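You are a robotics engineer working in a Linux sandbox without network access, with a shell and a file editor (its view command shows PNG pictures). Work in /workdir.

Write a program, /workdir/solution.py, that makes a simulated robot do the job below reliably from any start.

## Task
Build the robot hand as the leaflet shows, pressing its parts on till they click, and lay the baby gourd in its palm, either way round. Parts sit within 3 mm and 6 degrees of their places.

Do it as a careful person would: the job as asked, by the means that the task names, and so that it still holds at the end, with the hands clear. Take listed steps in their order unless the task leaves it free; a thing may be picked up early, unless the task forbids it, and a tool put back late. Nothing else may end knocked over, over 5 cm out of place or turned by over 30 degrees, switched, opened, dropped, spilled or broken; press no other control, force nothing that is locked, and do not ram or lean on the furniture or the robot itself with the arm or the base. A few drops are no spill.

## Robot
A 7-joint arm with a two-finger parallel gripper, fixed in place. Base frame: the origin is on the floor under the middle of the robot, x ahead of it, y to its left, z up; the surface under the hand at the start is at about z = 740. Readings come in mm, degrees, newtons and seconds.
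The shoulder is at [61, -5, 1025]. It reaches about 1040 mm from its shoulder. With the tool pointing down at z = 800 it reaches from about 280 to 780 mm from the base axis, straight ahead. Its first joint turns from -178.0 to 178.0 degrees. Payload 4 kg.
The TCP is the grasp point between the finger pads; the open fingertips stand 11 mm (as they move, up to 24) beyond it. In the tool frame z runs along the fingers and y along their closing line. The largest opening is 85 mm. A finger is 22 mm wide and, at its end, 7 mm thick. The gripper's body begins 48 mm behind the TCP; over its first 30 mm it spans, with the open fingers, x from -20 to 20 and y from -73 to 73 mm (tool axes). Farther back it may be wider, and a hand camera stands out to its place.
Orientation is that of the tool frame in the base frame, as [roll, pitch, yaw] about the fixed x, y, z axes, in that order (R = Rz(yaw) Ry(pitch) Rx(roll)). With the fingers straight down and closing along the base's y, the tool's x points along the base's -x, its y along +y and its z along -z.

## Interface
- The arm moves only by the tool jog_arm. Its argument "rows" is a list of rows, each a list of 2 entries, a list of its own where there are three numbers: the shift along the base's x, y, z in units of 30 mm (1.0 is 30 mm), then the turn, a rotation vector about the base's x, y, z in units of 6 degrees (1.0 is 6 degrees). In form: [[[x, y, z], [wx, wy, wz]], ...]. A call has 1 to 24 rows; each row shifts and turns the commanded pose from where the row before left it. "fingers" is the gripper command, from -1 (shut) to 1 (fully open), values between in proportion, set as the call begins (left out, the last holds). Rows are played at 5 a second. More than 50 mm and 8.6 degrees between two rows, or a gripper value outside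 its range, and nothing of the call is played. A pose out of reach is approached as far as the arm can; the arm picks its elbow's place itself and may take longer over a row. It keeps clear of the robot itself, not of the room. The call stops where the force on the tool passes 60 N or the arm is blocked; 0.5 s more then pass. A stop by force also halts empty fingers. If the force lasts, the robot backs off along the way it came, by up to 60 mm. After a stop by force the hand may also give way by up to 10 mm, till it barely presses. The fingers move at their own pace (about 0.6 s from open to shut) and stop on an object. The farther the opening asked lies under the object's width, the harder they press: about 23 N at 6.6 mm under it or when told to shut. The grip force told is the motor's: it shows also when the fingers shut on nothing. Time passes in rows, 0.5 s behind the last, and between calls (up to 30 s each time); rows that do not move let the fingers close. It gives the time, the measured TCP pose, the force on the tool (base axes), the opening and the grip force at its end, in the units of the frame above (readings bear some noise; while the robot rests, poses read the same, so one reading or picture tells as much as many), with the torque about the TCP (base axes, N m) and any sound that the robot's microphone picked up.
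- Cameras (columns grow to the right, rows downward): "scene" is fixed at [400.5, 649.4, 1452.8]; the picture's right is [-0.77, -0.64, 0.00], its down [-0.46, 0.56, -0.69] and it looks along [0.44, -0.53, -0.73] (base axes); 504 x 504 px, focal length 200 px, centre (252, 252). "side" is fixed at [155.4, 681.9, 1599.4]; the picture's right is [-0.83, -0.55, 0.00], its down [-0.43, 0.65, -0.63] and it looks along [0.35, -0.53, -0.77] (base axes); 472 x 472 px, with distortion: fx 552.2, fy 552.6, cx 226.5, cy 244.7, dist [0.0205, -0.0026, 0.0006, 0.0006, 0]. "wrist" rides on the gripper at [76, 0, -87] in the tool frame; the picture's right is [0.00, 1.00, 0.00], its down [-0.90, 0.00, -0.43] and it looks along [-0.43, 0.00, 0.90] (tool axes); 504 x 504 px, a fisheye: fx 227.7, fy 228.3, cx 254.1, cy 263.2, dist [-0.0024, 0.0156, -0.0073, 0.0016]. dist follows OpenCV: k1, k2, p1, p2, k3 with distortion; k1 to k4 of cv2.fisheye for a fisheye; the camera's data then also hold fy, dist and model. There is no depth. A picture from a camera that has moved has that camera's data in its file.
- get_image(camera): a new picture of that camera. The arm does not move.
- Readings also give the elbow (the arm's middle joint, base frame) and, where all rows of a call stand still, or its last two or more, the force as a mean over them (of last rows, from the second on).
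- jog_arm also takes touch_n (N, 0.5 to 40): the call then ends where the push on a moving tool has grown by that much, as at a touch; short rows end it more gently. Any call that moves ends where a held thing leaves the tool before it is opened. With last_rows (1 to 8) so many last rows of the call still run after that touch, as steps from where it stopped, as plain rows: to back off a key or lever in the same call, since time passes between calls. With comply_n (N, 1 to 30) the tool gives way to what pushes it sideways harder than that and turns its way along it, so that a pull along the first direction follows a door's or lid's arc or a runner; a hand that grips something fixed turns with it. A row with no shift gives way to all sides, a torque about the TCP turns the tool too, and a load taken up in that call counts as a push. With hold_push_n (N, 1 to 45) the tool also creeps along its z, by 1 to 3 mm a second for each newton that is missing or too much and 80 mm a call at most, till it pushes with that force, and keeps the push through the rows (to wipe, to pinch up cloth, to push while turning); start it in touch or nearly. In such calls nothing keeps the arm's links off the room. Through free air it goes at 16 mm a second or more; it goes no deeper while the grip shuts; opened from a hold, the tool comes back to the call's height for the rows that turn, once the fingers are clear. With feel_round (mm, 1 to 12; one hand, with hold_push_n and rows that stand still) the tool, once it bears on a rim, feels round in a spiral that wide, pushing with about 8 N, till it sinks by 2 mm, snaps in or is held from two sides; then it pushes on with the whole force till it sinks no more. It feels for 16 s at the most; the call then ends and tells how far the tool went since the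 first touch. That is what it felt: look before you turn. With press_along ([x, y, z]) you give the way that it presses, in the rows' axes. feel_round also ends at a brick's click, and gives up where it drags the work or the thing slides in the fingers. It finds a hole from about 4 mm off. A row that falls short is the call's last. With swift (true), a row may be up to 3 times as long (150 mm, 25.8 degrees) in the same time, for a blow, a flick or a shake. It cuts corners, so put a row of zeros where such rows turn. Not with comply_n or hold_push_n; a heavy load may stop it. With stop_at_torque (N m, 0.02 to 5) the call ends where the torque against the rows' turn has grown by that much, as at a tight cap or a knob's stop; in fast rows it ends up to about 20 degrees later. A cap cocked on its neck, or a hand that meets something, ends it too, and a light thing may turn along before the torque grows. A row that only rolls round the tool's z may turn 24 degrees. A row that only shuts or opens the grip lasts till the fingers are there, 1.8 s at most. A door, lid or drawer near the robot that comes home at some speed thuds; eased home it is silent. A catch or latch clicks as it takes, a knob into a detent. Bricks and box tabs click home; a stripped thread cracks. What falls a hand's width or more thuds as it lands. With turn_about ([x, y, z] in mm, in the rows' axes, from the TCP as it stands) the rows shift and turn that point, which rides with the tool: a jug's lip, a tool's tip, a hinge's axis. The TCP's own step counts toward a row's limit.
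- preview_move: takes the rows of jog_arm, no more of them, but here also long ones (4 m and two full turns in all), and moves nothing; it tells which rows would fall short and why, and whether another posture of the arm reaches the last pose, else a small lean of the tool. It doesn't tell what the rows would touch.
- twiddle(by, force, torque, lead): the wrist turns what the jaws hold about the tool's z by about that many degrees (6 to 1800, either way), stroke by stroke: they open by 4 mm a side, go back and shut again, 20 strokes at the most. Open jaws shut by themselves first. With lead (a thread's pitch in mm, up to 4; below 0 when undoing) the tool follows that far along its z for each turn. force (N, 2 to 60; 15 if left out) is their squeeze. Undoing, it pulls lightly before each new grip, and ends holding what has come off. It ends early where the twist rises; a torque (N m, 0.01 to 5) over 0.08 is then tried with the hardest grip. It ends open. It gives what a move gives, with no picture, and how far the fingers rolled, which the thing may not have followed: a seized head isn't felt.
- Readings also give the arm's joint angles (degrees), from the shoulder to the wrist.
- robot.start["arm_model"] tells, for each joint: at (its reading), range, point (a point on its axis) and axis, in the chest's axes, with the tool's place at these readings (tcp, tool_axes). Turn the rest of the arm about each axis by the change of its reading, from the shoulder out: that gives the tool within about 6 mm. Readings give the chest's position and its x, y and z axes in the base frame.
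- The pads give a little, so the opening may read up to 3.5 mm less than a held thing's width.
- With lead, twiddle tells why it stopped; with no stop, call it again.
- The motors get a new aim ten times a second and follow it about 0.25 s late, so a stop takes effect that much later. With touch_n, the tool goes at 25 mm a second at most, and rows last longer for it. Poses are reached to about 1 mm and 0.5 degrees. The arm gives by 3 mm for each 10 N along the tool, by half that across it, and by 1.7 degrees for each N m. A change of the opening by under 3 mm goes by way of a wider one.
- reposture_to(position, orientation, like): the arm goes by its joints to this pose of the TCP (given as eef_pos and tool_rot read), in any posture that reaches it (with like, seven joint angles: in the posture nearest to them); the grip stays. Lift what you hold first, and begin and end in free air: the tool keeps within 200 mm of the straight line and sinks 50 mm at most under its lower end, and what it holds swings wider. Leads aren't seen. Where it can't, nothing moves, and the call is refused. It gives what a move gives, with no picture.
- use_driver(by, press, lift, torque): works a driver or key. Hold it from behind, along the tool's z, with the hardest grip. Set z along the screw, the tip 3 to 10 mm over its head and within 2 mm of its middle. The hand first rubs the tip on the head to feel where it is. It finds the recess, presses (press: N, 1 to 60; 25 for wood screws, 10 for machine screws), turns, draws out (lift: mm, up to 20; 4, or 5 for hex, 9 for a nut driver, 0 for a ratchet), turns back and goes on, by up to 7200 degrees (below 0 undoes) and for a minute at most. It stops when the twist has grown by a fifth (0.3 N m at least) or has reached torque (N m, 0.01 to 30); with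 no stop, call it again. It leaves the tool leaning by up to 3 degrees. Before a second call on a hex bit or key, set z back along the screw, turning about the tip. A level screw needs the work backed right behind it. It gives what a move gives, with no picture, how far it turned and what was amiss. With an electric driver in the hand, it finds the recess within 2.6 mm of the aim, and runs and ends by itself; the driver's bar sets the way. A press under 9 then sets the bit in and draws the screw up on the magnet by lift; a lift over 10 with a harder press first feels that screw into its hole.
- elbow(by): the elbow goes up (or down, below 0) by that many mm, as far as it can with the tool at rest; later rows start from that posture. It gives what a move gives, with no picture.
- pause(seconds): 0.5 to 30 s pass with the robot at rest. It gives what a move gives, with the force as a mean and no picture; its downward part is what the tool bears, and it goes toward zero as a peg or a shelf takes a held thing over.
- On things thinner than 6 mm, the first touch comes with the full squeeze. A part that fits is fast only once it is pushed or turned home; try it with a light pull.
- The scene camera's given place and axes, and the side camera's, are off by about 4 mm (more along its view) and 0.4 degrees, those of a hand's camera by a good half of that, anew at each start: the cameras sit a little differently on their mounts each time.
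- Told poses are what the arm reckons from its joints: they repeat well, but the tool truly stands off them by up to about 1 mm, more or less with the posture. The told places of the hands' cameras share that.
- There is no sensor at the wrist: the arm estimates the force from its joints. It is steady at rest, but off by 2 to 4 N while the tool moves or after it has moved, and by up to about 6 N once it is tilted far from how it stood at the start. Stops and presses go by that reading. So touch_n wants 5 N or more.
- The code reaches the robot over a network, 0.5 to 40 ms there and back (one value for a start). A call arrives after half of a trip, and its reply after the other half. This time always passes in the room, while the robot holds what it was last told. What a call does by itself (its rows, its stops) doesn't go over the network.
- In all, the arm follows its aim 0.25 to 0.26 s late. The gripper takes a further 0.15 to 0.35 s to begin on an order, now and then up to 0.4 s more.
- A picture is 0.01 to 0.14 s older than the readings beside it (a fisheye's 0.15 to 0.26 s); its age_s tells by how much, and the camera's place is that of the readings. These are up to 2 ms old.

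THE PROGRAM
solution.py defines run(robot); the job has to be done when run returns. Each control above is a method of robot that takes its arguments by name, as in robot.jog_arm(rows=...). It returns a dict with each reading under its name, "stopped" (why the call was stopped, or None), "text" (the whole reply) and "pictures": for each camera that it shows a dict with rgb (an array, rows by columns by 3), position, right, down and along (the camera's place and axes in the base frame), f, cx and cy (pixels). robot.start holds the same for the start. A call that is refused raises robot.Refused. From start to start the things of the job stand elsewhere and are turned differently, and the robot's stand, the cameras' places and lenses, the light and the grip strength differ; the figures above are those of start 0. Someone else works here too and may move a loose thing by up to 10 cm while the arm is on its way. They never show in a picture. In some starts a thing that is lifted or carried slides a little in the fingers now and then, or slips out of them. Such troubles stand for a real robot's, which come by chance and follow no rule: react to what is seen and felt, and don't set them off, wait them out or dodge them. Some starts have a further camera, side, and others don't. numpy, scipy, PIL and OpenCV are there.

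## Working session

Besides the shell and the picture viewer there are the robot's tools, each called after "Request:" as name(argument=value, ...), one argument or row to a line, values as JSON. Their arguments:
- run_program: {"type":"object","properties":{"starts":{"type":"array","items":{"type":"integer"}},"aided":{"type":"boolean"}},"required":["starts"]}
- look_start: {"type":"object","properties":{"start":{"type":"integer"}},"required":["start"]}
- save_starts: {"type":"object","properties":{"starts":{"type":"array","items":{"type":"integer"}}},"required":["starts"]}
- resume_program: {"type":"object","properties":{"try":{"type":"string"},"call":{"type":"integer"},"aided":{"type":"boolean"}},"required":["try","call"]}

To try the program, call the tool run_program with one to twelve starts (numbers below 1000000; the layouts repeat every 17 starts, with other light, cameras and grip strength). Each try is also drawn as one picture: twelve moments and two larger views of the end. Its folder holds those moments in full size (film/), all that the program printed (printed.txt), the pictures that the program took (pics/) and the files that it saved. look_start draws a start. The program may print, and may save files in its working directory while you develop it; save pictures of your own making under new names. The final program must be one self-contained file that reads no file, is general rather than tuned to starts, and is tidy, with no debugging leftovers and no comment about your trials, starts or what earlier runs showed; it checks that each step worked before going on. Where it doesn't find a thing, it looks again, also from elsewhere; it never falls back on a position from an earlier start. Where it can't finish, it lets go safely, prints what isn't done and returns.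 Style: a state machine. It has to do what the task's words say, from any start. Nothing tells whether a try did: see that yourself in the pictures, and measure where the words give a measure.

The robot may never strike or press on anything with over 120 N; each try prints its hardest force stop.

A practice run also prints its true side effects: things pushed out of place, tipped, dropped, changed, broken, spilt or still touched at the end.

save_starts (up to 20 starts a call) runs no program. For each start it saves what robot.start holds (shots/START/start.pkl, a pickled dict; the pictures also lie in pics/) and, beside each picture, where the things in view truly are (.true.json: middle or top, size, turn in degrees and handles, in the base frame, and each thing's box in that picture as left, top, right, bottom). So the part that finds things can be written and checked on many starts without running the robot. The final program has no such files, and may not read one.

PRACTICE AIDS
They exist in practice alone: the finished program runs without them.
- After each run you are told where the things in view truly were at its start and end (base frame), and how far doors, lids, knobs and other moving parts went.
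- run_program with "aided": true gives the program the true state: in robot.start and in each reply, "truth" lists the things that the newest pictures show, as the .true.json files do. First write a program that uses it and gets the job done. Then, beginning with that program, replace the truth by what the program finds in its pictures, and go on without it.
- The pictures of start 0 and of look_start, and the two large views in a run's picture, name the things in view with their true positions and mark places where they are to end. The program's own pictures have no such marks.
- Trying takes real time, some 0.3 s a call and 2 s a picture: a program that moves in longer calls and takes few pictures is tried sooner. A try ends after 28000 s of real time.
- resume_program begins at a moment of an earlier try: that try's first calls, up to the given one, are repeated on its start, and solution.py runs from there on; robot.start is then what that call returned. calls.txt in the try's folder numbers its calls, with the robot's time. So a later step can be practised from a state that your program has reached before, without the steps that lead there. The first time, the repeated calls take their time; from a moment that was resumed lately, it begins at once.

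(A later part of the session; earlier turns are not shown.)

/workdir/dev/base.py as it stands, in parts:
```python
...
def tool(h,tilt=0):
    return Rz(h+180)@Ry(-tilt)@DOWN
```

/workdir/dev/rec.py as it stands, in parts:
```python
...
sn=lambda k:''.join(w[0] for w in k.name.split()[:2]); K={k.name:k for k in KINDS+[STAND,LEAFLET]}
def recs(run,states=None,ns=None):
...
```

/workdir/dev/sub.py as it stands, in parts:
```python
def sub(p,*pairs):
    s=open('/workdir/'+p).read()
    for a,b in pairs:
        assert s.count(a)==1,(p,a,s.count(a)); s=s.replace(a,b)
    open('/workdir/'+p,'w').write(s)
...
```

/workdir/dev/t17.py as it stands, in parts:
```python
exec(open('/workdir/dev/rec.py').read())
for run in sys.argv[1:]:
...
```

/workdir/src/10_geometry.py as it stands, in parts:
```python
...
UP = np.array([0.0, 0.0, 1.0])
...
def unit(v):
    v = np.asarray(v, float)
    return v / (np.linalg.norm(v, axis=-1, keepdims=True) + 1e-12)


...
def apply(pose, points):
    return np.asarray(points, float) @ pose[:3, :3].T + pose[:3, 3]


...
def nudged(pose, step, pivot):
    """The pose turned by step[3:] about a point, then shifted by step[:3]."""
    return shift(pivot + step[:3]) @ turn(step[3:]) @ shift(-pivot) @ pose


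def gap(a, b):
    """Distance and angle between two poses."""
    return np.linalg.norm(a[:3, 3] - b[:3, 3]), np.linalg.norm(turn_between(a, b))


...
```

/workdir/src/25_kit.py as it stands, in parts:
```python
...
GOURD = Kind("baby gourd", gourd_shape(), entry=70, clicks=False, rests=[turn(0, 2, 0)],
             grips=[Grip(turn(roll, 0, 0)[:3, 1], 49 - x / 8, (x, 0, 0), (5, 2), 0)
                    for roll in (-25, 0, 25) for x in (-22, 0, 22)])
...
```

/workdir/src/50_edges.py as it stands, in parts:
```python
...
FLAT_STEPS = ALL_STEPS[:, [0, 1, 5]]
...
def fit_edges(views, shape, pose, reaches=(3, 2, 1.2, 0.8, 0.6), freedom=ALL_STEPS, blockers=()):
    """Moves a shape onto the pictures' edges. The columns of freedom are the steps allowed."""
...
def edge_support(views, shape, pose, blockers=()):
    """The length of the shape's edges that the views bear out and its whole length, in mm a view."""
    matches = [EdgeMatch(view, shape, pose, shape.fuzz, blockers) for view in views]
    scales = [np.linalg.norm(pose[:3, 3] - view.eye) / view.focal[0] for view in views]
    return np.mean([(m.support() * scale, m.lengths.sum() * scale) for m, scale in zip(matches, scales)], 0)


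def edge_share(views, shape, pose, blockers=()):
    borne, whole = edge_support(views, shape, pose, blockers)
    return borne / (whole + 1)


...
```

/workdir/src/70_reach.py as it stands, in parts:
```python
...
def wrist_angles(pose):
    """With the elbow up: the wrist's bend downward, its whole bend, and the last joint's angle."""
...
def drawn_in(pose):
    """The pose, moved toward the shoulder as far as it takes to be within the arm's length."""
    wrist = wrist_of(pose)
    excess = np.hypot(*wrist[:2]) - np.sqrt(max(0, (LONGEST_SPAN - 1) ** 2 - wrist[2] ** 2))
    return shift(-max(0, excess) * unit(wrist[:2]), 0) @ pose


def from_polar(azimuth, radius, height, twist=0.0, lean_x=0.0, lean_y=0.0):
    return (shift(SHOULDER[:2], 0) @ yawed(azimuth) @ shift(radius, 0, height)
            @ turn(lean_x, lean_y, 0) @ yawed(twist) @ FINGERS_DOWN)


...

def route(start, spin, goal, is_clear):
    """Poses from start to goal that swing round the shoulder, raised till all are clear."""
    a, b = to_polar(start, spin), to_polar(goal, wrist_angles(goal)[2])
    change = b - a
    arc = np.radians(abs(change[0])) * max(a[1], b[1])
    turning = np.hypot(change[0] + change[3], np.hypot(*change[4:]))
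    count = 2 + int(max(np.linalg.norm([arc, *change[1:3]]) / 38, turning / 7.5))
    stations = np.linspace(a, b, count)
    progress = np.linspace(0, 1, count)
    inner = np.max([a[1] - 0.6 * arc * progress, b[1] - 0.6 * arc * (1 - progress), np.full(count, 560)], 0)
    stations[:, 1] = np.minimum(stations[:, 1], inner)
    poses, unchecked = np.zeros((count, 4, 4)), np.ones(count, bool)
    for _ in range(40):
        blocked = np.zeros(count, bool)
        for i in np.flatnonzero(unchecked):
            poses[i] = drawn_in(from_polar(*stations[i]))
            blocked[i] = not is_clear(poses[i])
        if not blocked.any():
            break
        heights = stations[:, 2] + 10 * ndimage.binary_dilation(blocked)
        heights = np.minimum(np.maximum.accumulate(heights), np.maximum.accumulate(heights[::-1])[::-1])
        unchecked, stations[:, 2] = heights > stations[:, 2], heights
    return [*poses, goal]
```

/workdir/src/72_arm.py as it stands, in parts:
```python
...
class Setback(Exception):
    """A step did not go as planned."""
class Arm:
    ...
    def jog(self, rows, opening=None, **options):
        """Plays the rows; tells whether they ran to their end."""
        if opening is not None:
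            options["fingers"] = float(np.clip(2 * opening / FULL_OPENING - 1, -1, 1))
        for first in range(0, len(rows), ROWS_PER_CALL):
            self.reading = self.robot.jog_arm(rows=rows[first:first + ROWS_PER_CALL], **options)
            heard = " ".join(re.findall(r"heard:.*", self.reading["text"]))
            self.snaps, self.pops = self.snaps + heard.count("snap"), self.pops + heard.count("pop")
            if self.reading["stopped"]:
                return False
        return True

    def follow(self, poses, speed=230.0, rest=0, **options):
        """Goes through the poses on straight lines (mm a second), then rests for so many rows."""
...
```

```bash
cd /workdir && cat src/80_job.py
```

```text
# ---------------------------------------------------------------------------
# The job, as a state machine: each state is a method that returns the next one
# ---------------------------------------------------------------------------

TRAVEL_Z = TABLE_Z + 65.0
OVER_CATCH = 3.5        # so high over its seat, a part is on its peg but can't click yet
PRESS_OFFSETS = [(0, 0), (0, 2.5), (0, -2.5), (2.5, 0), (-2.5, 0)]


class Hopeless(Exception):
    """The job can't be finished."""


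class Builder:
    def __init__(self, robot):
        self.arm, self.room = Arm(robot), Room()
        self.tries = Counter()          # how often each activity has been tried for each step
        self.sample_view = None         # shows what the open gripper hides
        self.views = []                 # the views from which the last thing was measured
        self.part = None                # the thing being fetched
        self.plan = None
        self.held = None                # the part's pose in the tool frame
        self.failed_grasps = []
        self.earlier_snaps = 0          # those heard before the part came to its seat
        self.earlier_pops = 0           # those heard before this step of the leaflet
        self.pops_at_rub = 0            # those heard before a motor was last rubbed home
        self.popped_piles = set()
        self.making_room = False        # the part is fetched only because it is in the way
        self.may_have_fallen = False    # a part went missing, and the stand hasn't been searched since

    def run(self):
        state = self.overview
        while state:
            try:
                state = state()
            except (Setback, self.arm.robot.Refused) as trouble:
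                print(f"Setback: {trouble}")
                state = self.recover
            except Hopeless as reason:
                print(f"Stopped: {reason}. Not done: {', '.join(step.kind.name for step in self.steps)}.")
                state = self.give_up

    # -- helpers --------------------------------------------------------------

    @property
    def steps(self):
        """What is still to be mounted, next first."""
        return [step for step in STEPS if not any(thing.step is step for thing in self.room.mounted)]

    @property
    def wanted(self):
        return self.steps[0].kind

    @property
    def seat(self):
        return self.room.stand.pose @ self.steps[0].seat

    @property
    def target(self):
        """Where the held part is to be let go; a seat goes along with the stand."""
        return self.room.stand.pose @ self.plan.target if self.plan.final else self.plan.target

    @property
    def has_clicked(self):
        return self.arm.snaps > self.earlier_snaps

    @property
    def open_catches(self):
        """How many of the mounted parts have, by the sounds, come out of their catches."""
        return sum(thing.kind.clicks for thing in self.room.mounted) - self.arm.snaps + self.arm.pops

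    def count(self, activity, limit):
        """Counts a try at an activity, and tells how many went before it."""
        key = activity, len(self.steps)
        self.tries[key] += 1
        if self.tries[key] > limit:
            raise Hopeless(f"{activity} took too many tries")
        return self.tries[key] - 1

    def surplus(self, kind):
        return sum(thing.kind is kind for thing in self.room.loose) - sum(step.kind is kind for step in self.steps)

    def may_be_wanted(self, thing):
        """Whether a thing may have been mistaken for its kind, of which there are too many."""
        return self.surplus(thing.kind) > 0 and not (thing.inspected and thing.upright)

    def is_clear(self, pose, opening):
        points = gripper_points(round(opening))
        if self.held is not None:
            points = np.vstack([points, apply(self.held, self.part.kind.shape.skin)])
        points = apply(pose, points)
        return points[:, 2].min() > TRAVEL_Z and self.room.clearance(points) > 20

    def travel(self, goal, opening=FULL_OPENING):
        """Goes to a pose through free air and comes to rest; empty fingers take the opening once they are clear."""
        arm = self.arm
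        openings = [arm.opening, opening] if self.held is None and abs(opening - arm.opening) > 1 else [arm.opening]
        path = route(arm.pose, arm.spin, goal, lambda pose: all(self.is_clear(pose, each) for each in openings))
        if len(openings) > 1 and arm.follow(path[:1]):
            arm.set_fingers(opening)
        if not arm.follow(path, rest=2):
            raise Setback(arm.reading["stopped"])
        if np.greater(gap(arm.pose, goal), (6, 4)).any():
            raise Setback("the arm fell short of its goal")

    def look_from(self, pose):
        raised = (drawn_in(shift(rise * UP) @ pose) for rise in range(0, 400, 20))
        return self.look_from_first(raised)

    def look_from_first(self, poses):
        for pose in poses:
            if self.is_clear(pose, FULL_OPENING):
                self.travel(pose)
                return self.arm.look()
        raise Setback("there is no room to look from")

    def look_at(self, target, offset, radius):
        """A wrist view of all within a radius of the target, from as near to target + offset as can be."""
        eye, camera, options = target + offset, self.arm.mount[:3, 3], []
        rim = target + np.insert(radius * ring(8), 2, 0, axis=1)
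        for twist, lean, rise in itertools.product(range(-150, 151, 30), (0, 20, 40), (0, 30, 70, 140, 240)):
            pose = from_polar(bearing(eye - SHOULDER), 0, 0, twist, 0, -lean)
            pose = drawn_in(shift(eye + rise * UP - apply(pose, camera)) @ pose)
            hidden = 1 - self.sample_view.shows(apply(self.sample_view.tool @ inverse(pose), rim)).mean()
            miss = np.linalg.norm(apply(pose, camera) - eye)
            cost = strain(pose) + 12 * hidden + miss / 20 + lean / 30 + abs(twist - self.arm.spin) / 60
            if cost < np.inf:
                options.append((cost, pose))
        return self.look_from_first(pose for _, pose in sorted(options, key=lambda option: option[0]))

    def look_round(self, target, radius, phase=0.0, count=3):
        """Views of a target from all round it."""
        angles = bearing(target - SHOULDER) + phase + (np.arange(count) + 0.5) * 360 / count
        offsets = np.array([apply(yawed(angle), (75 + radius / 2, 0, 145 + radius / 2)) for angle in angles])
        nearest = np.linalg.norm(target + offsets - (self.arm.pose @ self.arm.mount)[:3, 3], axis=1).argmin()
        return [self.look_at(target, offset, radius) for offset in np.roll(offsets, -nearest, 0)]

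    def check_grip(self):
        if self.arm.opening < 6:
            raise Setback(f"the {self.part.kind.name} slipped out")

    def carry(self, height):
        """Brings the part so high over its target and looks how it now sits in the fingers."""
        arm, kind = self.arm, self.part.kind
        self.travel(drawn_in(shift(height * UP) @ self.target @ inverse(self.held)))
        self.check_grip()
        view = arm.look()
        self.part.pose = fit_held(view, kind.shape, arm.pose @ self.held, 13 if kind is GOURD else 2.6)
        self.held = inverse(arm.pose) @ self.part.pose
        return view

    def let_go(self, opening, rise=HOVER):
        arm = self.arm
        arm.ease_off()
        arm.set_fingers(opening)
        self.held = None
        arm.follow([drawn_in(backed_off(arm.pose, distance)) for distance in (0.6 * rise, rise)], speed=70, rest=2)

    def reach_in(self, grasp):
        """Brings the empty fingers to a mounted part."""
        self.travel(drawn_in(backed_off(grasp.tool, HOVER)), grasp.opening)
        if not self.arm.follow([grasp.tool], speed=25, rest=2, touch_n=9):
            raise Setback("the fingers met something on their way into the hand")
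        self.arm.settle(grasp.tool)

    def nip_home(self, grasp):
        """Pinches a mounted part from the side and bears down on it."""
        arm, self.earlier_snaps = self.arm, self.arm.snaps
        self.reach_in(grasp)
        arm.set_fingers(0)
        taken = 0 if self.has_clicked else arm.edge_on(-1.3 * UP, 4)
        arm.follow([shift(1.3 * max(0, taken - 1) * UP) @ arm.pose], rest=1)
        arm.set_fingers(grasp.opening)
        arm.follow([backed_off(arm.pose, HOVER)], speed=50, rest=2)

    def rub_home(self, grasp):
        """Strokes down the side of a mounted part with the shut fingers' tips."""
        arm, inward = self.arm, unit(grasp.tool[:3, 2] * (1, 1, 0))
        self.reach_in(grasp)
        self.pops_at_rub = arm.pops
        arm.settle(shift((RUB_GAP - 2) * inward) @ grasp.tool)
        arm.edge_on(inward - 0.6 * UP, 9)
        clear = shift(-14 * inward) @ arm.pose
        arm.follow([clear, backed_off(clear, HOVER)], speed=40, rest=2)

    # -- states: finding things -----------------------------------------------

    def overview(self):
        """Finds the table and the large things on it from high up."""
        attempt = self.count("finding the stand and the leaflet", 4)
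        self.arm.rise_to_ready()
        azimuths = np.linspace(-60, 60, 4 + attempt) * (1 if self.arm.pose[1, 3] < 0 else -1)
        self.views = [self.look_from(from_polar(azimuth, 470 + 30 * attempt, HIGH_Z, 0, 0, -15))
                      for azimuth in azimuths]
        self.sample_view = self.sample_view or self.views[-1]
        map_table(self.views, self.room)
        return self.calibrate if self.room.stand and self.room.leaflet else self.overview

    def calibrate(self):
        """Measures the stand's pose, and with it how the wrist camera sits on its mount."""
        room, offset = self.room, self.room.stand.centre - SHOULDER
        views = [self.look_from(from_polar(bearing(offset), np.hypot(*offset[:2]), z, twist) @ shift(-55, 0, 0))
                 for twist, z in ((135, 930), (45, 860), (-45, 930), (-135, 860))]
        mount, pose = calibrate(views, room.stand.pose, room.mounted)
        if edge_share(views, STAND.shape, pose, room.mounted) < 0.42:
            return self.overview
        self.arm.mount = mount
        for view in self.views:
            view.remount(mount)
        map_table(self.views, room)
        room.place_stand(pose)
        return self.survey if self.held is None else self.present

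    def survey(self):
        """Looks over the whole table, from other places each time, and lists the loose parts anew."""
        attempt = self.count(f"looking for the {self.wanted.name}", 3)
        views = []
        for radius, lean in ((330, 0), (500, 0), (660, 10)):
            pitch = np.degrees(220 / (radius + 76))
            poses = [from_polar(azimuth, radius - 25 * attempt, 900 + 25 * attempt, 0, 0, -lean * (1 + attempt))
                     for azimuth in np.arange(-115 + 0.4 * pitch * attempt, 115, pitch)]
            poses = [pose for pose in poses if self.room.table.outside((pose @ self.arm.mount)[:3, 3]) < 50]
            if self.arm.pose[1, 3] > 0:
                poses.reverse()
            views += [self.look_from(pose) for pose in poses]
        self.room.planks = [find_plank(views, plank.corners) for plank in self.room.planks]
        self.room.loose = []
        update_room(views, Grid(SHOULDER + (300, 0, 0), 950, 4.0), self.room)
        self.may_have_fallen = attempt > 0
        return self.choose

    def choose(self):
        """Picks the part for the next step of the leaflet."""
        self.making_room = False
        if self.open_catches > 0 and not any(step.kind.clicks for step in self.steps):
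            return self.firm_up
        if not self.steps:
            return self.finish
        if self.may_have_fallen and self.surplus(self.wanted) < 0:
            return self.search_stand
        loose = self.room.loose
        candidates = [thing for thing in loose if thing.kind is self.wanted] or list(filter(self.may_be_wanted, loose))
        if not candidates:
            return self.survey
        self.part = min(candidates, key=lambda thing: (thing.merits[thing.kind] - thing.merits.get(self.wanted, 0),
                                                       not thing.upright,
                                                       np.linalg.norm(thing.centre - self.seat[:3, 3])))
        return self.inspect

    def inspect(self):
        """Looks closely at the chosen part and at what lies round it."""
        attempt = self.count(f"inspecting the {self.wanted.name}", 24)
        room, place = self.room, self.part.centre
        self.views = self.look_round(place, self.part.kind.shape.radius, 40 * attempt)
        room.loose = [thing for thing in room.loose if thing is not self.part]
        found = update_room(self.views, Grid(place, 190, 4.0), room)
        self.part = min(found, key=lambda thing: np.linalg.norm(thing.centre - place), default=None)
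        if (self.part is None or np.linalg.norm(self.part.centre - place) > 30
                or min(presence(view, self.part, room) for view in self.views) < -0.1):
            self.may_have_fallen |= room.is_by_stand(place)
            return self.choose
        self.part.inspected = True
        is_needed = self.part.kind is self.wanted or self.making_room or self.may_be_wanted(self.part)
        return self.make_plan if is_needed else self.choose

    def search_stand(self):
        """Looks for the wanted part on the stand and close by it."""
        attempt = self.count(f"searching the stand for the {self.wanted.name}", 8)
        room, self.may_have_fallen = self.room, False
        self.views = self.look_round(room.stand.centre, 80, 25 * attempt, 6)
        self.part = find_fallen(self.views, self.wanted, room)
        if self.part:
            self.views += self.look_round(self.part.centre, self.wanted.shape.radius, 40 * attempt)
            self.part = find_fallen(self.views, self.wanted, room)
        if self.part is None:
            update_room(self.views, Grid(room.stand.centre, 260, 4.0), room)
            return self.choose
        room.loose.append(self.part)
        return self.make_plan

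    # -- states: moving a part ------------------------------------------------

    def make_plan(self):
        """Plans to mount the part if it can be taken for that as it lies, else to fetch it into the open."""
        room, part, self.plan = self.room, self.part, None
        options = mountings(room, part.kind, self.seat) if part.kind is self.wanted else []
        if part.upright and (part.certain or self.count(f"making sure of the {part.kind.name}", 24)):
            self.plan = plan_mounting(room, part, options, self.failed_grasps)
        self.plan = self.plan or plan_fetching(room, part, [hold for _, hold, _ in options], self.failed_grasps)
        return self.pick if self.plan else self.make_room

    def make_room(self):
        """Turns to a neighbour of a part that the fingers can't get at."""
        attempt = self.count(f"getting at the {self.wanted.name}", 5)
        others = sorted((thing for thing in self.room.loose if thing is not self.part),
                        key=lambda thing: np.linalg.norm(thing.centre - self.part.centre) - thing.kind.shape.radius)
        near = [thing for thing in others if np.linalg.norm(thing.centre - self.part.centre) < 130]
        self.failed_grasps = []
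        if near:
            self.part, self.making_room = near[attempt % len(near)], True
        return self.inspect

    def pick(self):
        """Takes the part, after a last look that it is still there."""
        arm, room, part, grasp = self.arm, self.room, self.part, self.plan.grasp
        self.travel(drawn_in(backed_off(grasp.tool, HOVER)), grasp.opening)
        pose = confirm_pose(arm.look(), self.views, part, room)
        if pose is None:
            return self.inspect
        tool, part.pose = pose @ inverse(part.pose) @ grasp.tool, pose
        if not arm.follow([drawn_in(backed_off(tool, 35)), tool], speed=25, rest=1, touch_n=9):
            self.failed_grasps.append(grasp.tool)
            raise Setback(f"the fingers met something on their way to the {part.kind.name}")
        arm.settle(tool)
        arm.set_fingers(0)
        if abs(arm.opening - grasp.hold.grip.width) > (5 if self.plan.final else 10):
            self.failed_grasps.append(grasp.tool)
            self.let_go(grasp.opening)
            return self.inspect
        miss = inverse(arm.pose) @ tool
        self.held = (shift(miss[:3, 3] * (1, 0, 1)) @ turn(turn_between(np.eye(4), miss) * (0, 1, 0))
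                     @ inverse(grasp.hold.tool))
        room.loose.remove(part)
        arm.follow([drawn_in(shift(max(35, part.kind.entry) * UP) @ arm.pose)], speed=80)
        self.check_grip()
        return self.present if self.plan.final else self.set_down

    def put_back(self):
        """Chooses where to set down the held part, so as to take it anew."""
        self.count(f"getting a good grip on the {self.part.kind.name}", 6)
        plan = plan_putting_back(self.room, self.part, self.plan.grasp, self.held)
        if plan is None:
            raise Hopeless(f"there is no room to put down the {self.part.kind.name}")
        self.plan = plan
        return self.set_down

    def set_down(self):
        """Lowers the held part onto the table, to be taken anew from there."""
        arm, part = self.arm, self.part
        self.carry(30)
        drop = part.pose[2, 3] - self.room.lowered(part.kind.shape, part.pose)[2, 3]
        arm.follow([shift(-drop * UP) @ arm.pose], speed=15, touch_n=8)
        part.pose, self.making_room = arm.pose @ self.held, False
        self.room.loose.append(part)
        self.let_go(release_opening(self.plan.grasp.hold))
        return self.inspect

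    def present(self):
        """Carries the part over its seat, and looks at the grip and whether the stand is where it was."""
        room, kind = self.room, self.part.kind
        view = self.carry(kind.entry + 18)
        if not is_in_place([view], room.stand, [*room.mounted, self.part]):
            if self.count("checking the stand's place", 20) < 2:
                return self.overview
        slip = self.plan.grasp.hold.tool @ self.held
        has_slid = np.greater(gap(slip, np.eye(4)), (12, 15) if kind is GOURD else (6, 5)).any()
        is_turned = kind is FINGER[1] and is_back_to_front(view, kind.shape, self.part.pose)
        if has_slid or is_turned:
            if self.count("checking the grip", 20) < 2:
                return self.put_back
            self.held = inverse(self.plan.grasp.hold.tool)
        return self.lay if kind is GOURD else self.press

    def press(self):
        """Presses the part onto its seat; where it sticks, the next try is a little to one side.

        Clicking in the fingers, a part tugs at those below it, so on a pile that has popped it is let go first.
        """
        arm, kind = self.arm, self.part.kind
        attempt = self.count(f"pressing on the {kind.name}", 3 * len(PRESS_OFFSETS)) % len(PRESS_OFFSETS)
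        tool = self.target @ shift(PRESS_OFFSETS[attempt], 0) @ inverse(self.held)
        above, deep_enough, self.earlier_snaps = shift(kind.entry * UP) @ tool, tool[2, 3] + 3, arm.snaps
        if arm.follow([above], speed=25, rest=1, touch_n=9):
            arm.settle(above)
        self.check_grip()
        if self.steps[0].pile in self.popped_piles:
            arm.follow([shift(OVER_CATCH * UP) @ tool], speed=12, rest=2)
            deep_enough = tool[2, 3] + OVER_CATCH + 1.5
            if arm.pose[2, 3] > deep_enough:
                arm.wiggle(2.0)
        if arm.pose[2, 3] > deep_enough:
            arm.push_down()
        if self.has_clicked or arm.pose[2, 3] <= deep_enough:
            self.let_go(self.plan.grasp.hold.grip.width + 12, 45)
            return self.push_home
        arm.ease_off()
        arm.follow([shift((above[2, 3] + 18 - arm.pose[2, 3]) * UP) @ arm.pose], speed=40)
        self.check_grip()
        return self.put_back if attempt == len(PRESS_OFFSETS) - 1 else self.present

    def push_home(self):
        """Presses on the part's top with shut fingers, if it has still to click."""
        arm, kind = self.arm, self.part.kind
        if kind.clicks and not self.has_clicked:
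            start, fingertips = arm.pose, apply(arm.pose, (0, 0, tip_reach(0)))
            arm.set_fingers(0)
            arm.settle(shift(apply(self.target, kind.shape.top + 5 * UP) - fingertips) @ start)
            arm.edge_on(-1.3 * UP, 10)
            arm.follow([shift(25 * UP) @ arm.pose], speed=70, rest=1)
        return self.tick_off if self.has_clicked else self.verify

    def lay(self):
        """Lowers the gourd between the fingertips and the thumb, into the pad's hollow."""
        arm, tool = self.arm, self.target @ inverse(self.held)
        swerve = -GOURD_SWERVE * self.room.stand.pose[:3, 1]
        arm.settle(shift(swerve + GOURD.entry * UP) @ tool)
        arm.follow([shift(swerve + 15 * UP) @ tool, shift(-3 * UP) @ tool], speed=15, touch_n=6)
        self.check_grip()
        if arm.pose[2, 3] > tool[2, 3] + 10:
            arm.follow([shift(swerve + GOURD.entry * UP) @ tool], speed=40)
            return self.put_back
        self.let_go(arm.opening + 7, 80)
        return self.verify

    def verify(self):
        """Looks from all round whether a part that gave no click is on its seat."""
        attempt = self.count(f"getting the {self.wanted.name} onto its seat", 6)
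        room, part = self.room, self.part
        part.pose = self.target
        self.views = self.look_round(part.centre, part.kind.shape.radius, 40 * attempt)
        pose = pose_nearby(self.views, part, room.mounted, 0.45)
        if pose is None:
            self.may_have_fallen = True
            return self.review
        if np.less(gap(pose, part.pose), np.multiply(TOLERANCE, 1 + attempt // 3)).all():
            return self.tick_off
        part.pose = pose
        room.loose.append(part)
        return self.make_plan

    def tick_off(self):
        step = self.steps[0]
        if self.arm.pops > self.earlier_pops:
            self.popped_piles.add(step.pile)
        self.room.mounted.append(Thing(step.kind, self.target, step=step))
        self.failed_grasps, self.earlier_pops = [], self.arm.pops
        return self.choose

    # -- states: trouble, and the end -----------------------------------------

    def recover(self):
        """Gets clear, and goes on with the part if it is still held, else looks where it went."""
        self.count("recovering from setbacks", 15)
        arm, pose = self.arm, self.arm.pose
        arm.follow([drawn_in(backed_off(pose, 40))], speed=60, rest=3)
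        if arm.is_twisted:
            arm.rise_to_ready()
        if self.held is None:
            return self.choose if self.room.loose or self.room.mounted else self.overview
        if arm.opening > 6:
            return self.put_back
        self.room.tumbled.add(self.part.kind)
        self.part.pose, self.held = self.room.lowered(self.part.kind.shape, pose @ self.held), None
        return self.search_stand if self.room.is_by_stand(self.part.centre) else self.inspect

    def firm_up(self):
        """Presses home again what may have popped.

        A motor is the likeliest to have done so, but it comes last, as a click above it would pop it anew.
        """
        attempt = self.count("pressing home what has popped", 12)
        arm, room = self.arm, self.room
        suspects = [thing for thing in room.mounted
                    if thing.kind in FINGER + THUMB and (thing.step.pile in self.popped_piles or attempt == 4)]
        for thing in suspects:
            due_to_motor = 1 if arm.pops > self.pops_at_rub else 0
            if thing.kind not in MOTORS and self.open_catches > due_to_motor and (grasp := plan_nip(room, thing)):
                self.nip_home(grasp)
        for thing in suspects:
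            if thing.kind in MOTORS and self.open_catches > 0 and (grasp := plan_rub(room, thing)):
                self.rub_home(grasp)
        if self.open_catches > 0 and attempt >= 6:
            print("A pop was heard, but no part clicks when it is pressed again.")
            arm.snaps += self.open_catches
        return self.review if self.open_catches > 0 else self.choose

    def review(self):
        """Looks at the top of each pile, and at what is under it if that top isn't in its place."""
        attempt = self.count("checking the hand", 12)
        room = self.room
        views = self.look_round(room.stand.centre + 70 * UP, 70, 35 * attempt, 4)
        sound_piles = set()
        for thing in room.mounted[::-1]:
            others = [other for other in room.mounted if other is not thing]
            if thing.step.pile in sound_piles or is_in_place(views, thing, others):
                sound_piles.add(thing.step.pile)
            else:
                room.mounted, self.may_have_fallen = others, True
        return self.choose

    def finish(self):
        self.arm.follow([drawn_in(shift(80 * UP) @ self.arm.pose)], rest=2)
        print("The hand is built and holds the gourd.")

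    def give_up(self):
        """Sets down what is held, if it can, and takes the gripper clear."""
        arm = self.arm
        with contextlib.suppress(Setback, arm.robot.Refused):
            if self.held is not None and (plan := plan_putting_back(self.room, self.part, self.plan.grasp, self.held)):
                self.plan = plan
                self.set_down()
        if self.held is not None:
            arm.follow([shift((TABLE_Z - arm.pose[2, 3]) * UP) @ arm.pose], speed=25, touch_n=8)
            self.let_go(arm.opening + 8)
        arm.follow([drawn_in(shift(60 * UP) @ arm.pose)], speed=70)


def run(robot):
    Builder(robot).run()
```

```bash
cd /workdir && cat src/50_edges.py
```

```text
# ---------------------------------------------------------------------------
# Fitting a shape to the edges in pictures
# ---------------------------------------------------------------------------

ALL_STEPS = np.eye(6)
FLAT_STEPS = ALL_STEPS[:, [0, 1, 5]]
TOLERANCE = (2.6, 5.0)


def hidden_by(things, points, eye):
    hidden = np.zeros(len(points), bool)
    for thing in things:
        to_thing, back = thing.centre - eye, inverse(thing.pose)
        near = np.linalg.norm(np.cross(unit(points - eye), to_thing), axis=1) < thing.kind.shape.radius
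        for solid in thing.kind.shape.solids if near.any() else ():
            hidden[near] |= solid.hides(apply(back, points[near]), apply(back, eye))
    return hidden


def clarity_of(slope, tone):
    """How surely a step of colour over two pixels is an edge, from 0 to 1."""
    return slope ** 2 / (slope ** 2 + (5.0 + 0.09 * tone) ** 2)


class EdgeMatch:
    """For each visible edge point of a shape, the nearest clear edge in one view."""

    def __init__(self, view, shape, pose, reach, blockers=()):
        seen = shape.visible_edges(apply(inverse(pose), view.eye))
        points = apply(pose, shape.edge_points[seen])
        spans = shape.edge_spans[seen] @ pose[:3, :3].T
        pixels = view.project(points[:, None] + np.vstack([np.zeros(3), np.eye(3)]))
        rates, pixels = pixels[:, 1:] - pixels[:, :1], pixels[:, 0]
        along = np.einsum("ni,nij->nj", spans, rates)
        across = unit(along[:, ::-1] * (1, -1))
        shown = (lookup(view.usable, pixels) > 254) & ~hidden_by(blockers, points, view.eye)

        self.points, self.fuzz = points, shape.fuzz
        self.lengths = np.linalg.norm(along, axis=1) * shown
        self.pulls = np.einsum("nij,nj->ni", rates, across)
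        self.reach = max(1.0, reach * view.focal[0] / np.linalg.norm(points.mean(0) - view.eye))
        self.offsets, self.clarity = self._search(view, pixels, along, across)
        self.found = pixels + across * self.offsets[:, None]

    def _search(self, view, pixels, along, across):
        half = int(1.5 * self.reach) + 3
        line = pixels[:, None] + np.arange(-half, half + 1)[:, None] * across[:, None]
        tones = sum(lookup(view.tones, line + along[:, None] * s) for s in (-0.33, 0, 0.33)) / 3
        slope = np.linalg.norm(tones[:, 2:] - tones[:, :-2], axis=2)
        before, here, after = slope[:, :-2], slope[:, 1:-1], slope[:, 2:]
        bend = np.maximum(2 * here - before - after, 1e-3)
        offsets = np.arange(2 - half, half - 1) + np.clip((after - before) / (2 * bend), -0.5, 0.5)
        clarity = clarity_of(here, tones[:, 2:-2].mean(2)) * (here >= before) * (here >= after)
        merit = clarity * (clarity / (1 - clarity)) ** 0.15 * np.exp(-0.5 * (offsets / self.reach) ** 2)
        best = np.arange(len(pixels)), merit.argmax(1)
        return offsets[best], clarity[best]

    def weights(self):
        return self.lengths * self.clarity ** 2 / (1 + (self.offsets / (0.5 * self.reach)) ** 2)

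    def jacobian(self, pivot):
        """Change of the offsets for a shift and a turn of the shape about the pivot."""
        return np.hstack([self.pulls, np.radians(np.cross(self.points - pivot, self.pulls))])

    def support(self):
        """The length of edge, in pixels, that the picture bears out."""
        return (self.lengths * self.clarity * np.exp(-0.5 * (self.offsets / self.fuzz) ** 2)).sum()


def fit_edges(views, shape, pose, reaches=(3, 2, 1.2, 0.8, 0.6), freedom=ALL_STEPS, blockers=()):
    """Moves a shape onto the pictures' edges. The columns of freedom are the steps allowed."""
    for reach in reaches:
        pivot = apply(pose, shape.centre)
        matches = [EdgeMatch(view, shape, pose, reach, blockers) for view in views]
        rows = np.vstack([m.jacobian(pivot) for m in matches]) @ freedom
        weighted = rows.T * np.hstack([m.weights() for m in matches])
        damping = freedom.T @ np.diag([1, 1, 1, 0.1, 0.1, 0.1]) @ freedom
        step = np.linalg.solve(weighted @ rows + damping, weighted @ np.hstack([m.offsets for m in matches]))
        pose = nudged(pose, freedom @ step, pivot)
    return pose


def edge_support(views, shape, pose, blockers=()):
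    """The length of the shape's edges that the views bear out and its whole length, in mm a view."""
    matches = [EdgeMatch(view, shape, pose, shape.fuzz, blockers) for view in views]
    scales = [np.linalg.norm(pose[:3, 3] - view.eye) / view.focal[0] for view in views]
    return np.mean([(m.support() * scale, m.lengths.sum() * scale) for m, scale in zip(matches, scales)], 0)


def edge_share(views, shape, pose, blockers=()):
    borne, whole = edge_support(views, shape, pose, blockers)
    return borne / (whole + 1)


def pose_nearby(views, thing, blockers, least_share):
    """Where the views show a thing close to its believed pose, if they do."""
    shape = thing.kind.shape
    pose = fit_edges(views, shape, thing.pose, shape.fuzz * np.array([2.5, 2.5, 2, 1.3, 1]), FLAT_STEPS, blockers)
    return pose if edge_share(views, shape, pose, blockers) > least_share else None


def is_in_place(views, thing, blockers):
    pose = pose_nearby(views, thing, blockers, 0.35)
    return pose is not None and np.less(gap(pose, thing.pose), TOLERANCE).all()


def fit_held(view, shape, pose, least_slide):
    """A held part's pose; it differs from the given one only if the part has clearly slid or swung."""
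    hinge, pivot = view.tool[:3, 1], apply(pose, shape.centre)
    freedom = np.zeros((6, 2))
    freedom[:3, 0], freedom[3:, 1] = unit(hinge * hinge[2] - UP), hinge

    def change(fit):
        return np.linalg.norm(apply(fit, shape.centre) - pivot), gap(fit, pose)[1]

    def credit(fit):
        borne, whole = edge_support([view], shape, fit)
        return borne / np.sqrt(whole + 1) / (1 + 0.06 * np.sqrt(sum(change(fit))))

    starts = itertools.product(range(-3, 19, 3), range(-30, 31, 10))
    best = max((fit_edges([view], shape, nudged(pose, freedom @ start, pivot), (1.5, 1, 0.7), freedom)
                for start in starts), key=credit)
    return best if np.greater(change(best), (least_slide, 7)).any() else pose


def is_back_to_front(view, shape, pose):
    """Whether a view bears out a leaning part better when that is turned about its top."""
    pose = fit_edges([view], shape, pose, (1.5, 1, 0.8), FLAT_STEPS)
    turned = pose @ shift(shape.top) @ yawed(180) @ shift(-shape.top)
    return (edge_support([view], shape, turned) - edge_support([view], shape, pose)) @ (1, -0.3) > 3
```

```bash
cd /workdir && ls runs | tail -20; grep -l -i "out of reach" runs/*/log.txt | tr '\n' ' '; echo; grep -h -i "reach" runs/03[45]*/log.txt | cut -c1-420 | head; cat dev/rec.py; cat dev/sub.py
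```

```text
032_start3
032_start5
033_start25
034_start42
034_start43
034_start44
034_start45
034_start46
034_start47
034_start48
034_start49
034_start50
035_start34
035_start36
035_start37
035_start38
035_start39
035_start40
035_start41
035_start52
runs/035_start40/log.txt 
      #304 24  550.4 [594.6, 94.1, 900.2] [179.9, 31.4, 3.6] F [1.2, -0.6, 0.7] w 23.8 J [7, 68, -9, 26, 4, 118, -8] out of reach, approached as far as the arm can: row 3 (row 3: joint 6 at its end (1 is at 
exec(open('/workdir/dev/lib.py').read())
import os
sn=lambda k:''.join(w[0] for w in k.name.split()[:2]); K={k.name:k for k in KINDS+[STAND,LEAFLET]}
def recs(run,states=None,ns=None):
    f=open(sorted(glob.glob(f'/workdir/runs/*{run}/rec.pkl'))[-1],'rb')
    while True:
        try: r=pickle.load(f)
        except Exception: return
        if states and r['state'] not in states.split(): continue
        if ns is not None and r['n'] not in ns: continue
        r['picture']['rgb']=cv2.imdecode(r['picture']['rgb'],1)
        r['view']=View(r['picture'],r['tool'],r['opening'],r['mount'])
        th=lambda t:t and Thing(K[t[0]],t[1],{K[k]:v for k,v in t[2].items()})
        room=Room(); room.stand=th(r['stand']); room.leaflet=th(r['leaflet']); room.loose=[th(t) for t in r['loose']]; room.mounted=[th(t) for t in r['mounted']]
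        room.table=None if r['table'] is None else Outline(r['table']); room.planks=[Outline(p) for p in r['planks']]
        r['room']=room; r['part']=th(r['part'])
        yield r
def sub(p,*pairs):
    s=open('/workdir/'+p).read()
    for a,b in pairs:
        assert s.count(a)==1,(p,a,s.count(a)); s=s.replace(a,b)
    open('/workdir/'+p,'w').write(s)
def between(p,a,b,new):
    s=open('/workdir/'+p).read(); i=s.index(a); j=s.index(b,i) if b else len(s)
    open('/workdir/'+p,'w').write(s[:i]+new+s[j:])
```

```bash
cd /workdir && grep -n -B6 -A14 "#304 " runs/035_start40/log.txt | cut -c1-260; grep -n "^304\|^ *304" runs/035_start40/calls.txt | cut -c1-900
```

```text
412-      #299 13  543.0 [594.3, 94.8, 818.2] [179.6, 32.2, 3.5] F [0.1, -1.5, 1.1] w 38.2 J [6, 73, -10, 31, 5, 109, -8]
413-      #300 pic 88
414-      #301 12 {'touch_n': 9} 546.0 [594.4, 94.0, 767.5] [180.0, 31.8, 3.6] F [-0.9, -0.1, 1.2] w 38.2 J [6, 76, -9, 33, 5, 103, -8]
415-      #302 5 {'fingers': -1.0} 547.9 [594.7, 94.5, 770.2] [-179.9, 31.8, 3.8] F [-1.7, -0.1, 4.5] w 33.5 J [6, 76, -9, 33, 5, 103, -8]
416-      #303 3  549.0 [594.4, 94.1, 803.1] [180.0, 31.9, 3.6] F [0.8, -0.8, -0.3] w 23.8 J [6, 73, -9, 32, 5, 107, -8]
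417-set_down [11 left] t=549.0 real=494 cpu=67
418:      #304 24  550.4 [594.6, 94.1, 900.2] [179.9, 31.4, 3.6] F [1.2, -0.6, 0.7] w 23.8 J [7, 68, -9, 26, 4, 118, -8] out of reach, approached as far as the arm can: row 3 (row 3: joint 6 at its end (1 is at 
419-      #305 8  552.5 [561.5, 129.9, 864.8] [176.4, 9.4, -2.7] F [0.6, -0.9, 9.0] w 23.8 J [10, 45, -8, 74, 6, 71, -22]
420-recover [11 left] t=552.5 real=496 cpu=67
421-      #306 7  554.4 [559.7, 131.5, 899.5] [176.2, 9.7, -2.7] F [0.9, -0.4, -0.8] w 23.8 J [11, 43, -8, 71, 6, 76, -22]
422-put_back [11 left] t=554.4 real=497 cpu=67
423-set_down [11 left] t=554.4 real=497 cpu=67
424-      #307 10  557.0 [458.2, 300.7, 817.8] [-179.9, -0.1, -0.1] F [1.1, 0.6, -1.2] w 23.8 J [32, 41, -8, 94, 7, 46, -43]
425-      #308 pic 89
426-      #309 9 {'touch_n': 8} 559.7 [458.5, 300.5, 789.9] [-179.9, -0.1, -0.1] F [0.4, 0.9, 0.5] w 23.8 J [32, 44, -8, 94, 8, 42, -43]
427-      #310 5 {'fingers': 0.04} 561.6 [458.4, 300.4, 789.9] [-179.9, -0.1, -0.1] F [0.3, 0.9, 0.5] w 44.1 J [32, 44, -8, 94, 8, 42, -43]
428-      #311 7  563.5 [458.1, 300.4, 840.4] [-179.9, -0.1, -0.1] F [0.7, 0.2, -1.1] w 44.1 J [32, 39, -8, 92, 7, 49, -43]
429-inspect [11 left] t=563.5 real=503 cpu=67
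430-      #312 5 {'fingers': 1.0} 565.6 [458.1, 300.4, 840.3] [-179.9, -0.1, -0.1] F [0.9, 0.3, -0.8] w 85.0 J [32, 39, -8, 92, 7, 49, -43]
431-      #313 4  566.9 [468.9, 321.5, 834.2] [-179.9, 0.0, 3.9] F [1.8, -0.3, -0.4] w 85.0 J [32, 42, -9, 88, 8, 51, -40]
432-      #314 pic 90
304:304 550.4 s jog_arm
```

```bash
cd /workdir && python3 - <<'E'
exec(open('dev/sub.py').read())
sub('src/72_arm.py',('''            if self.reading["stopped"]:
                return False''','''            if self.reading["stopped"] or "out of reach" in self.reading["text"]:
                return False'''))
sub('src/80_job.py',('''        if not arm.follow(path, rest=2):
            raise Setback(arm.reading["stopped"])
        if np.greater(gap(arm.pose, goal), (6, 4)).any():
            raise Setback("the arm fell short of its goal")''','''        if not arm.follow(path, rest=2) or np.greater(gap(arm.pose, goal), (6, 4)).any():
            raise Setback(arm.reading["stopped"] or "the arm fell short of its goal")'''))
sub('src/70_reach.py',('''def route(start''','''def unstrained(station):
    """The pose for polar numbers, drawn in and leaning less as far as the arm needs it."""
    for share in np.linspace(1, 0, 11):
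        pose = drawn_in(from_polar(*station[:4], *(share * station[4:])))
        if wrist_angles(pose)[1] < 113:
            break
    return pose


def route(start'''),('''poses[i] = drawn_in(from_polar(*stations[i]))''','''poses[i] = unstrained(stations[i])'''))
E
cat > dev/slips2.py <<'E'
exec(open('/workdir/dev/rec.py').read())
import sys
out=[]
for d in sys.argv[1:]:
    run=d.split('/')[-1]
    for r in recs(run,'present'):
        if r['held'] is None: continue
        view=r['view']; shape=r['part'].kind.shape; pose=r['tool']@r['held']
        if r['part'].kind is GOURD: continue
        hinge, pivot = view.tool[:3, 1], apply(pose, shape.centre)
        freedom = np.zeros((6, 2)); freedom[:3, 0], freedom[3:, 1] = unit(hinge * hinge[2] - UP), hinge
        change=lambda fit:(np.linalg.norm(apply(fit, shape.centre) - pivot), gap(fit, pose)[1])
        def credit(fit):
            borne, whole = edge_support([view], shape, fit)
            return borne / np.sqrt(whole + 1) / (1 + 0.06 * np.sqrt(sum(change(fit))))
        fits=[fit_edges([view], shape, nudged(pose, freedom @ s, pivot), (1.5, 1, 0.7), freedom) for s in itertools.product(range(-3, 19, 3), range(-30, 31, 10))]
        best=max(fits,key=credit)
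        if np.greater(change(best),(2.6,7)).any():
            near=[f for f in fits if not np.greater(change(f),(2.6,7)).any()]
            nb=max(near,key=credit) if near else pose
            fl=fit_edges([view],shape,pose,(1.5,1,0.7),FLAT_STEPS)
            fb=fit_edges([view],shape,best,(1.5,1,0.7),FLAT_STEPS)
            print(run,r['n'],sn(r['part'].kind),np.round(change(best),1),'ratio',round(credit(best)/credit(nb),2),'share',round(edge_share([view],shape,best),2),round(edge_share([view],shape,nb),2),'flat',round(edge_share([view],shape,fb),2),round(edge_share([view],shape,fl),2),np.round(gap(fl,pose),1),flush=True)
E
export OMP_NUM_THREADS=1 OPENBLAS_NUM_THREADS=1
(python3 dev/slips2.py runs/034_* runs/030_* > /tmp/a.txt 2>&1 &) ; python3 dev/slips2.py runs/035_* runs/020_* > /tmp/b.txt 2>&1; sleep 20; cat /tmp/a.txt /tmp/b.txt | head -70
```

```text
034_start46 147 ft [ 0.1 21.3] ratio 1.04 share 0.87 0.66 flat 0.87 0.6 [0.2 0.3]
034_start47 127 fu [3.3 0.4] ratio 2.15 share 0.66 0.34 flat 0.66 0.29 [1.6 0.1]
034_start48 65 pc [2.8 0.7] ratio 1.01 share 0.62 0.62 flat 0.63 0.46 [0.3 0.1]
034_start48 88 fm [12.6 18.1] ratio 1.18 share 0.57 0.44 flat 0.59 0.36 [1.5 0.7]
034_start49 83 tl [3.  1.1] ratio 1.83 share 0.74 0.41 flat 0.74 0.37 [1.4 0.5]
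034_start49 113 fu [2.8 1.9] ratio 1.72 share 0.62 0.35 flat 0.62 0.35 [1.2 1.7]
034_start50 137 ft [ 0.4 23.5] ratio 1.15 share 0.85 0.57 flat 0.85 0.57 [0.4 0.1]
034_start50 143 ft [ 0.8 23.9] ratio 1.16 share 0.86 0.57 flat 0.86 0.58 [0.2 1. ]
034_start50 149 ft [ 0.5 23.6] ratio 1.1 share 0.85 0.62 flat 0.84 0.57 [0.3 0.4]
030_start26 34 tm [8.4 4.2] ratio 1.02 share 0.49 0.43 flat 0.48 0.47 [0.4 0. ]
035_start34 36 pc [3.2 2.2] ratio 1.04 share 0.52 0.47 flat 0.63 0.49 [0.3 0.2]
035_start37 49 pp [3.6 1.2] ratio 2.27 share 0.43 0.17 flat 0.67 0.48 [1.1 0.4]
035_start38 34 pc [ 5.3 13.7] ratio 1.03 share 0.62 0.5 flat 0.65 0.54 [0.2 0.2]
035_start39 121 fu [3.4 1.6] ratio 1.4 share 0.62 0.45 flat 0.62 0.29 [1.1 1.8]
035_start40 46 pp [2.9 1. ] ratio 1.49 share 0.67 0.45 flat 0.78 0.57 [0.8 0. ]
035_start52 170 tt [4.  8.8] ratio 1.13 share 0.8 0.61 flat 0.81 0.66 [0.6 0.2]
035_start52 176 tt [3.9 9. ] ratio 1.05 share 0.83 0.67 flat 0.84 0.68 [0.5 1. ]
020_start15 68 fm [4.7 0. ] ratio 2.05 share 0.64 0.34 flat 0.64 0.27 [1.4 2.9]
020_start15 98 fl [ 3.  29.6] ratio 2.08 share 0.57 0.22 flat 0.58 0.37 [0.9 3.8]
020_start15 123 fu [3.3 1.7] ratio 2.35 share 0.6 0.26 flat 0.61 0.32 [0.9 0.5]
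020_start2 64 tm [3.4 1. ] ratio 2.08 share 0.64 0.33 flat 0.65 0.21 [0.7 6.2]
020_start23 31 db [2.7 2.1] ratio 1.2 share 0.53 0.43 flat 0.53 0.38 [0.9 0. ]
020_start24 47 pc [2.7 1.5] ratio 1.01 share 0.64 0.6 flat 0.64 0.51 [0.3 0.4]
020_start26 34 pc [ 5.9 13.8] ratio 1.07 share 0.62 0.47 flat 0.65 0.54 [0.6 0. ]
020_start26 40 pc [ 4.7 12.6] ratio 1.1 share 0.62 0.46 flat 0.65 0.53 [0.5 0. ]
020_start26 46 pc [ 3.4 10.4] ratio 1.03 share 0.61 0.52 flat 0.65 0.5 [0.3 0. ]
020_start26 162 ft [ 0.4 21.7] ratio 1.05 share 0.86 0.62 flat 0.88 0.65 [0.7 0. ]
020_start26 168 ft [ 0.2 22. ] ratio 1.07 share 0.85 0.61 flat 0.88 0.61 [0.7 0.2]
020_start26 174 ft [ 0.4 21.6] ratio 1.04 share 0.86 0.64 flat 0.88 0.61 [0.6 0.5]
020_start27 68 fm [8.6 1.2] ratio 2.37 share 0.61 0.25 flat 0.61 0.27 [1.  0.3]
020_start27 137 fu [5.9 5.6] ratio 3.64 share 0.7 0.18 flat 0.71 0.19 [0.9 2. ]
```

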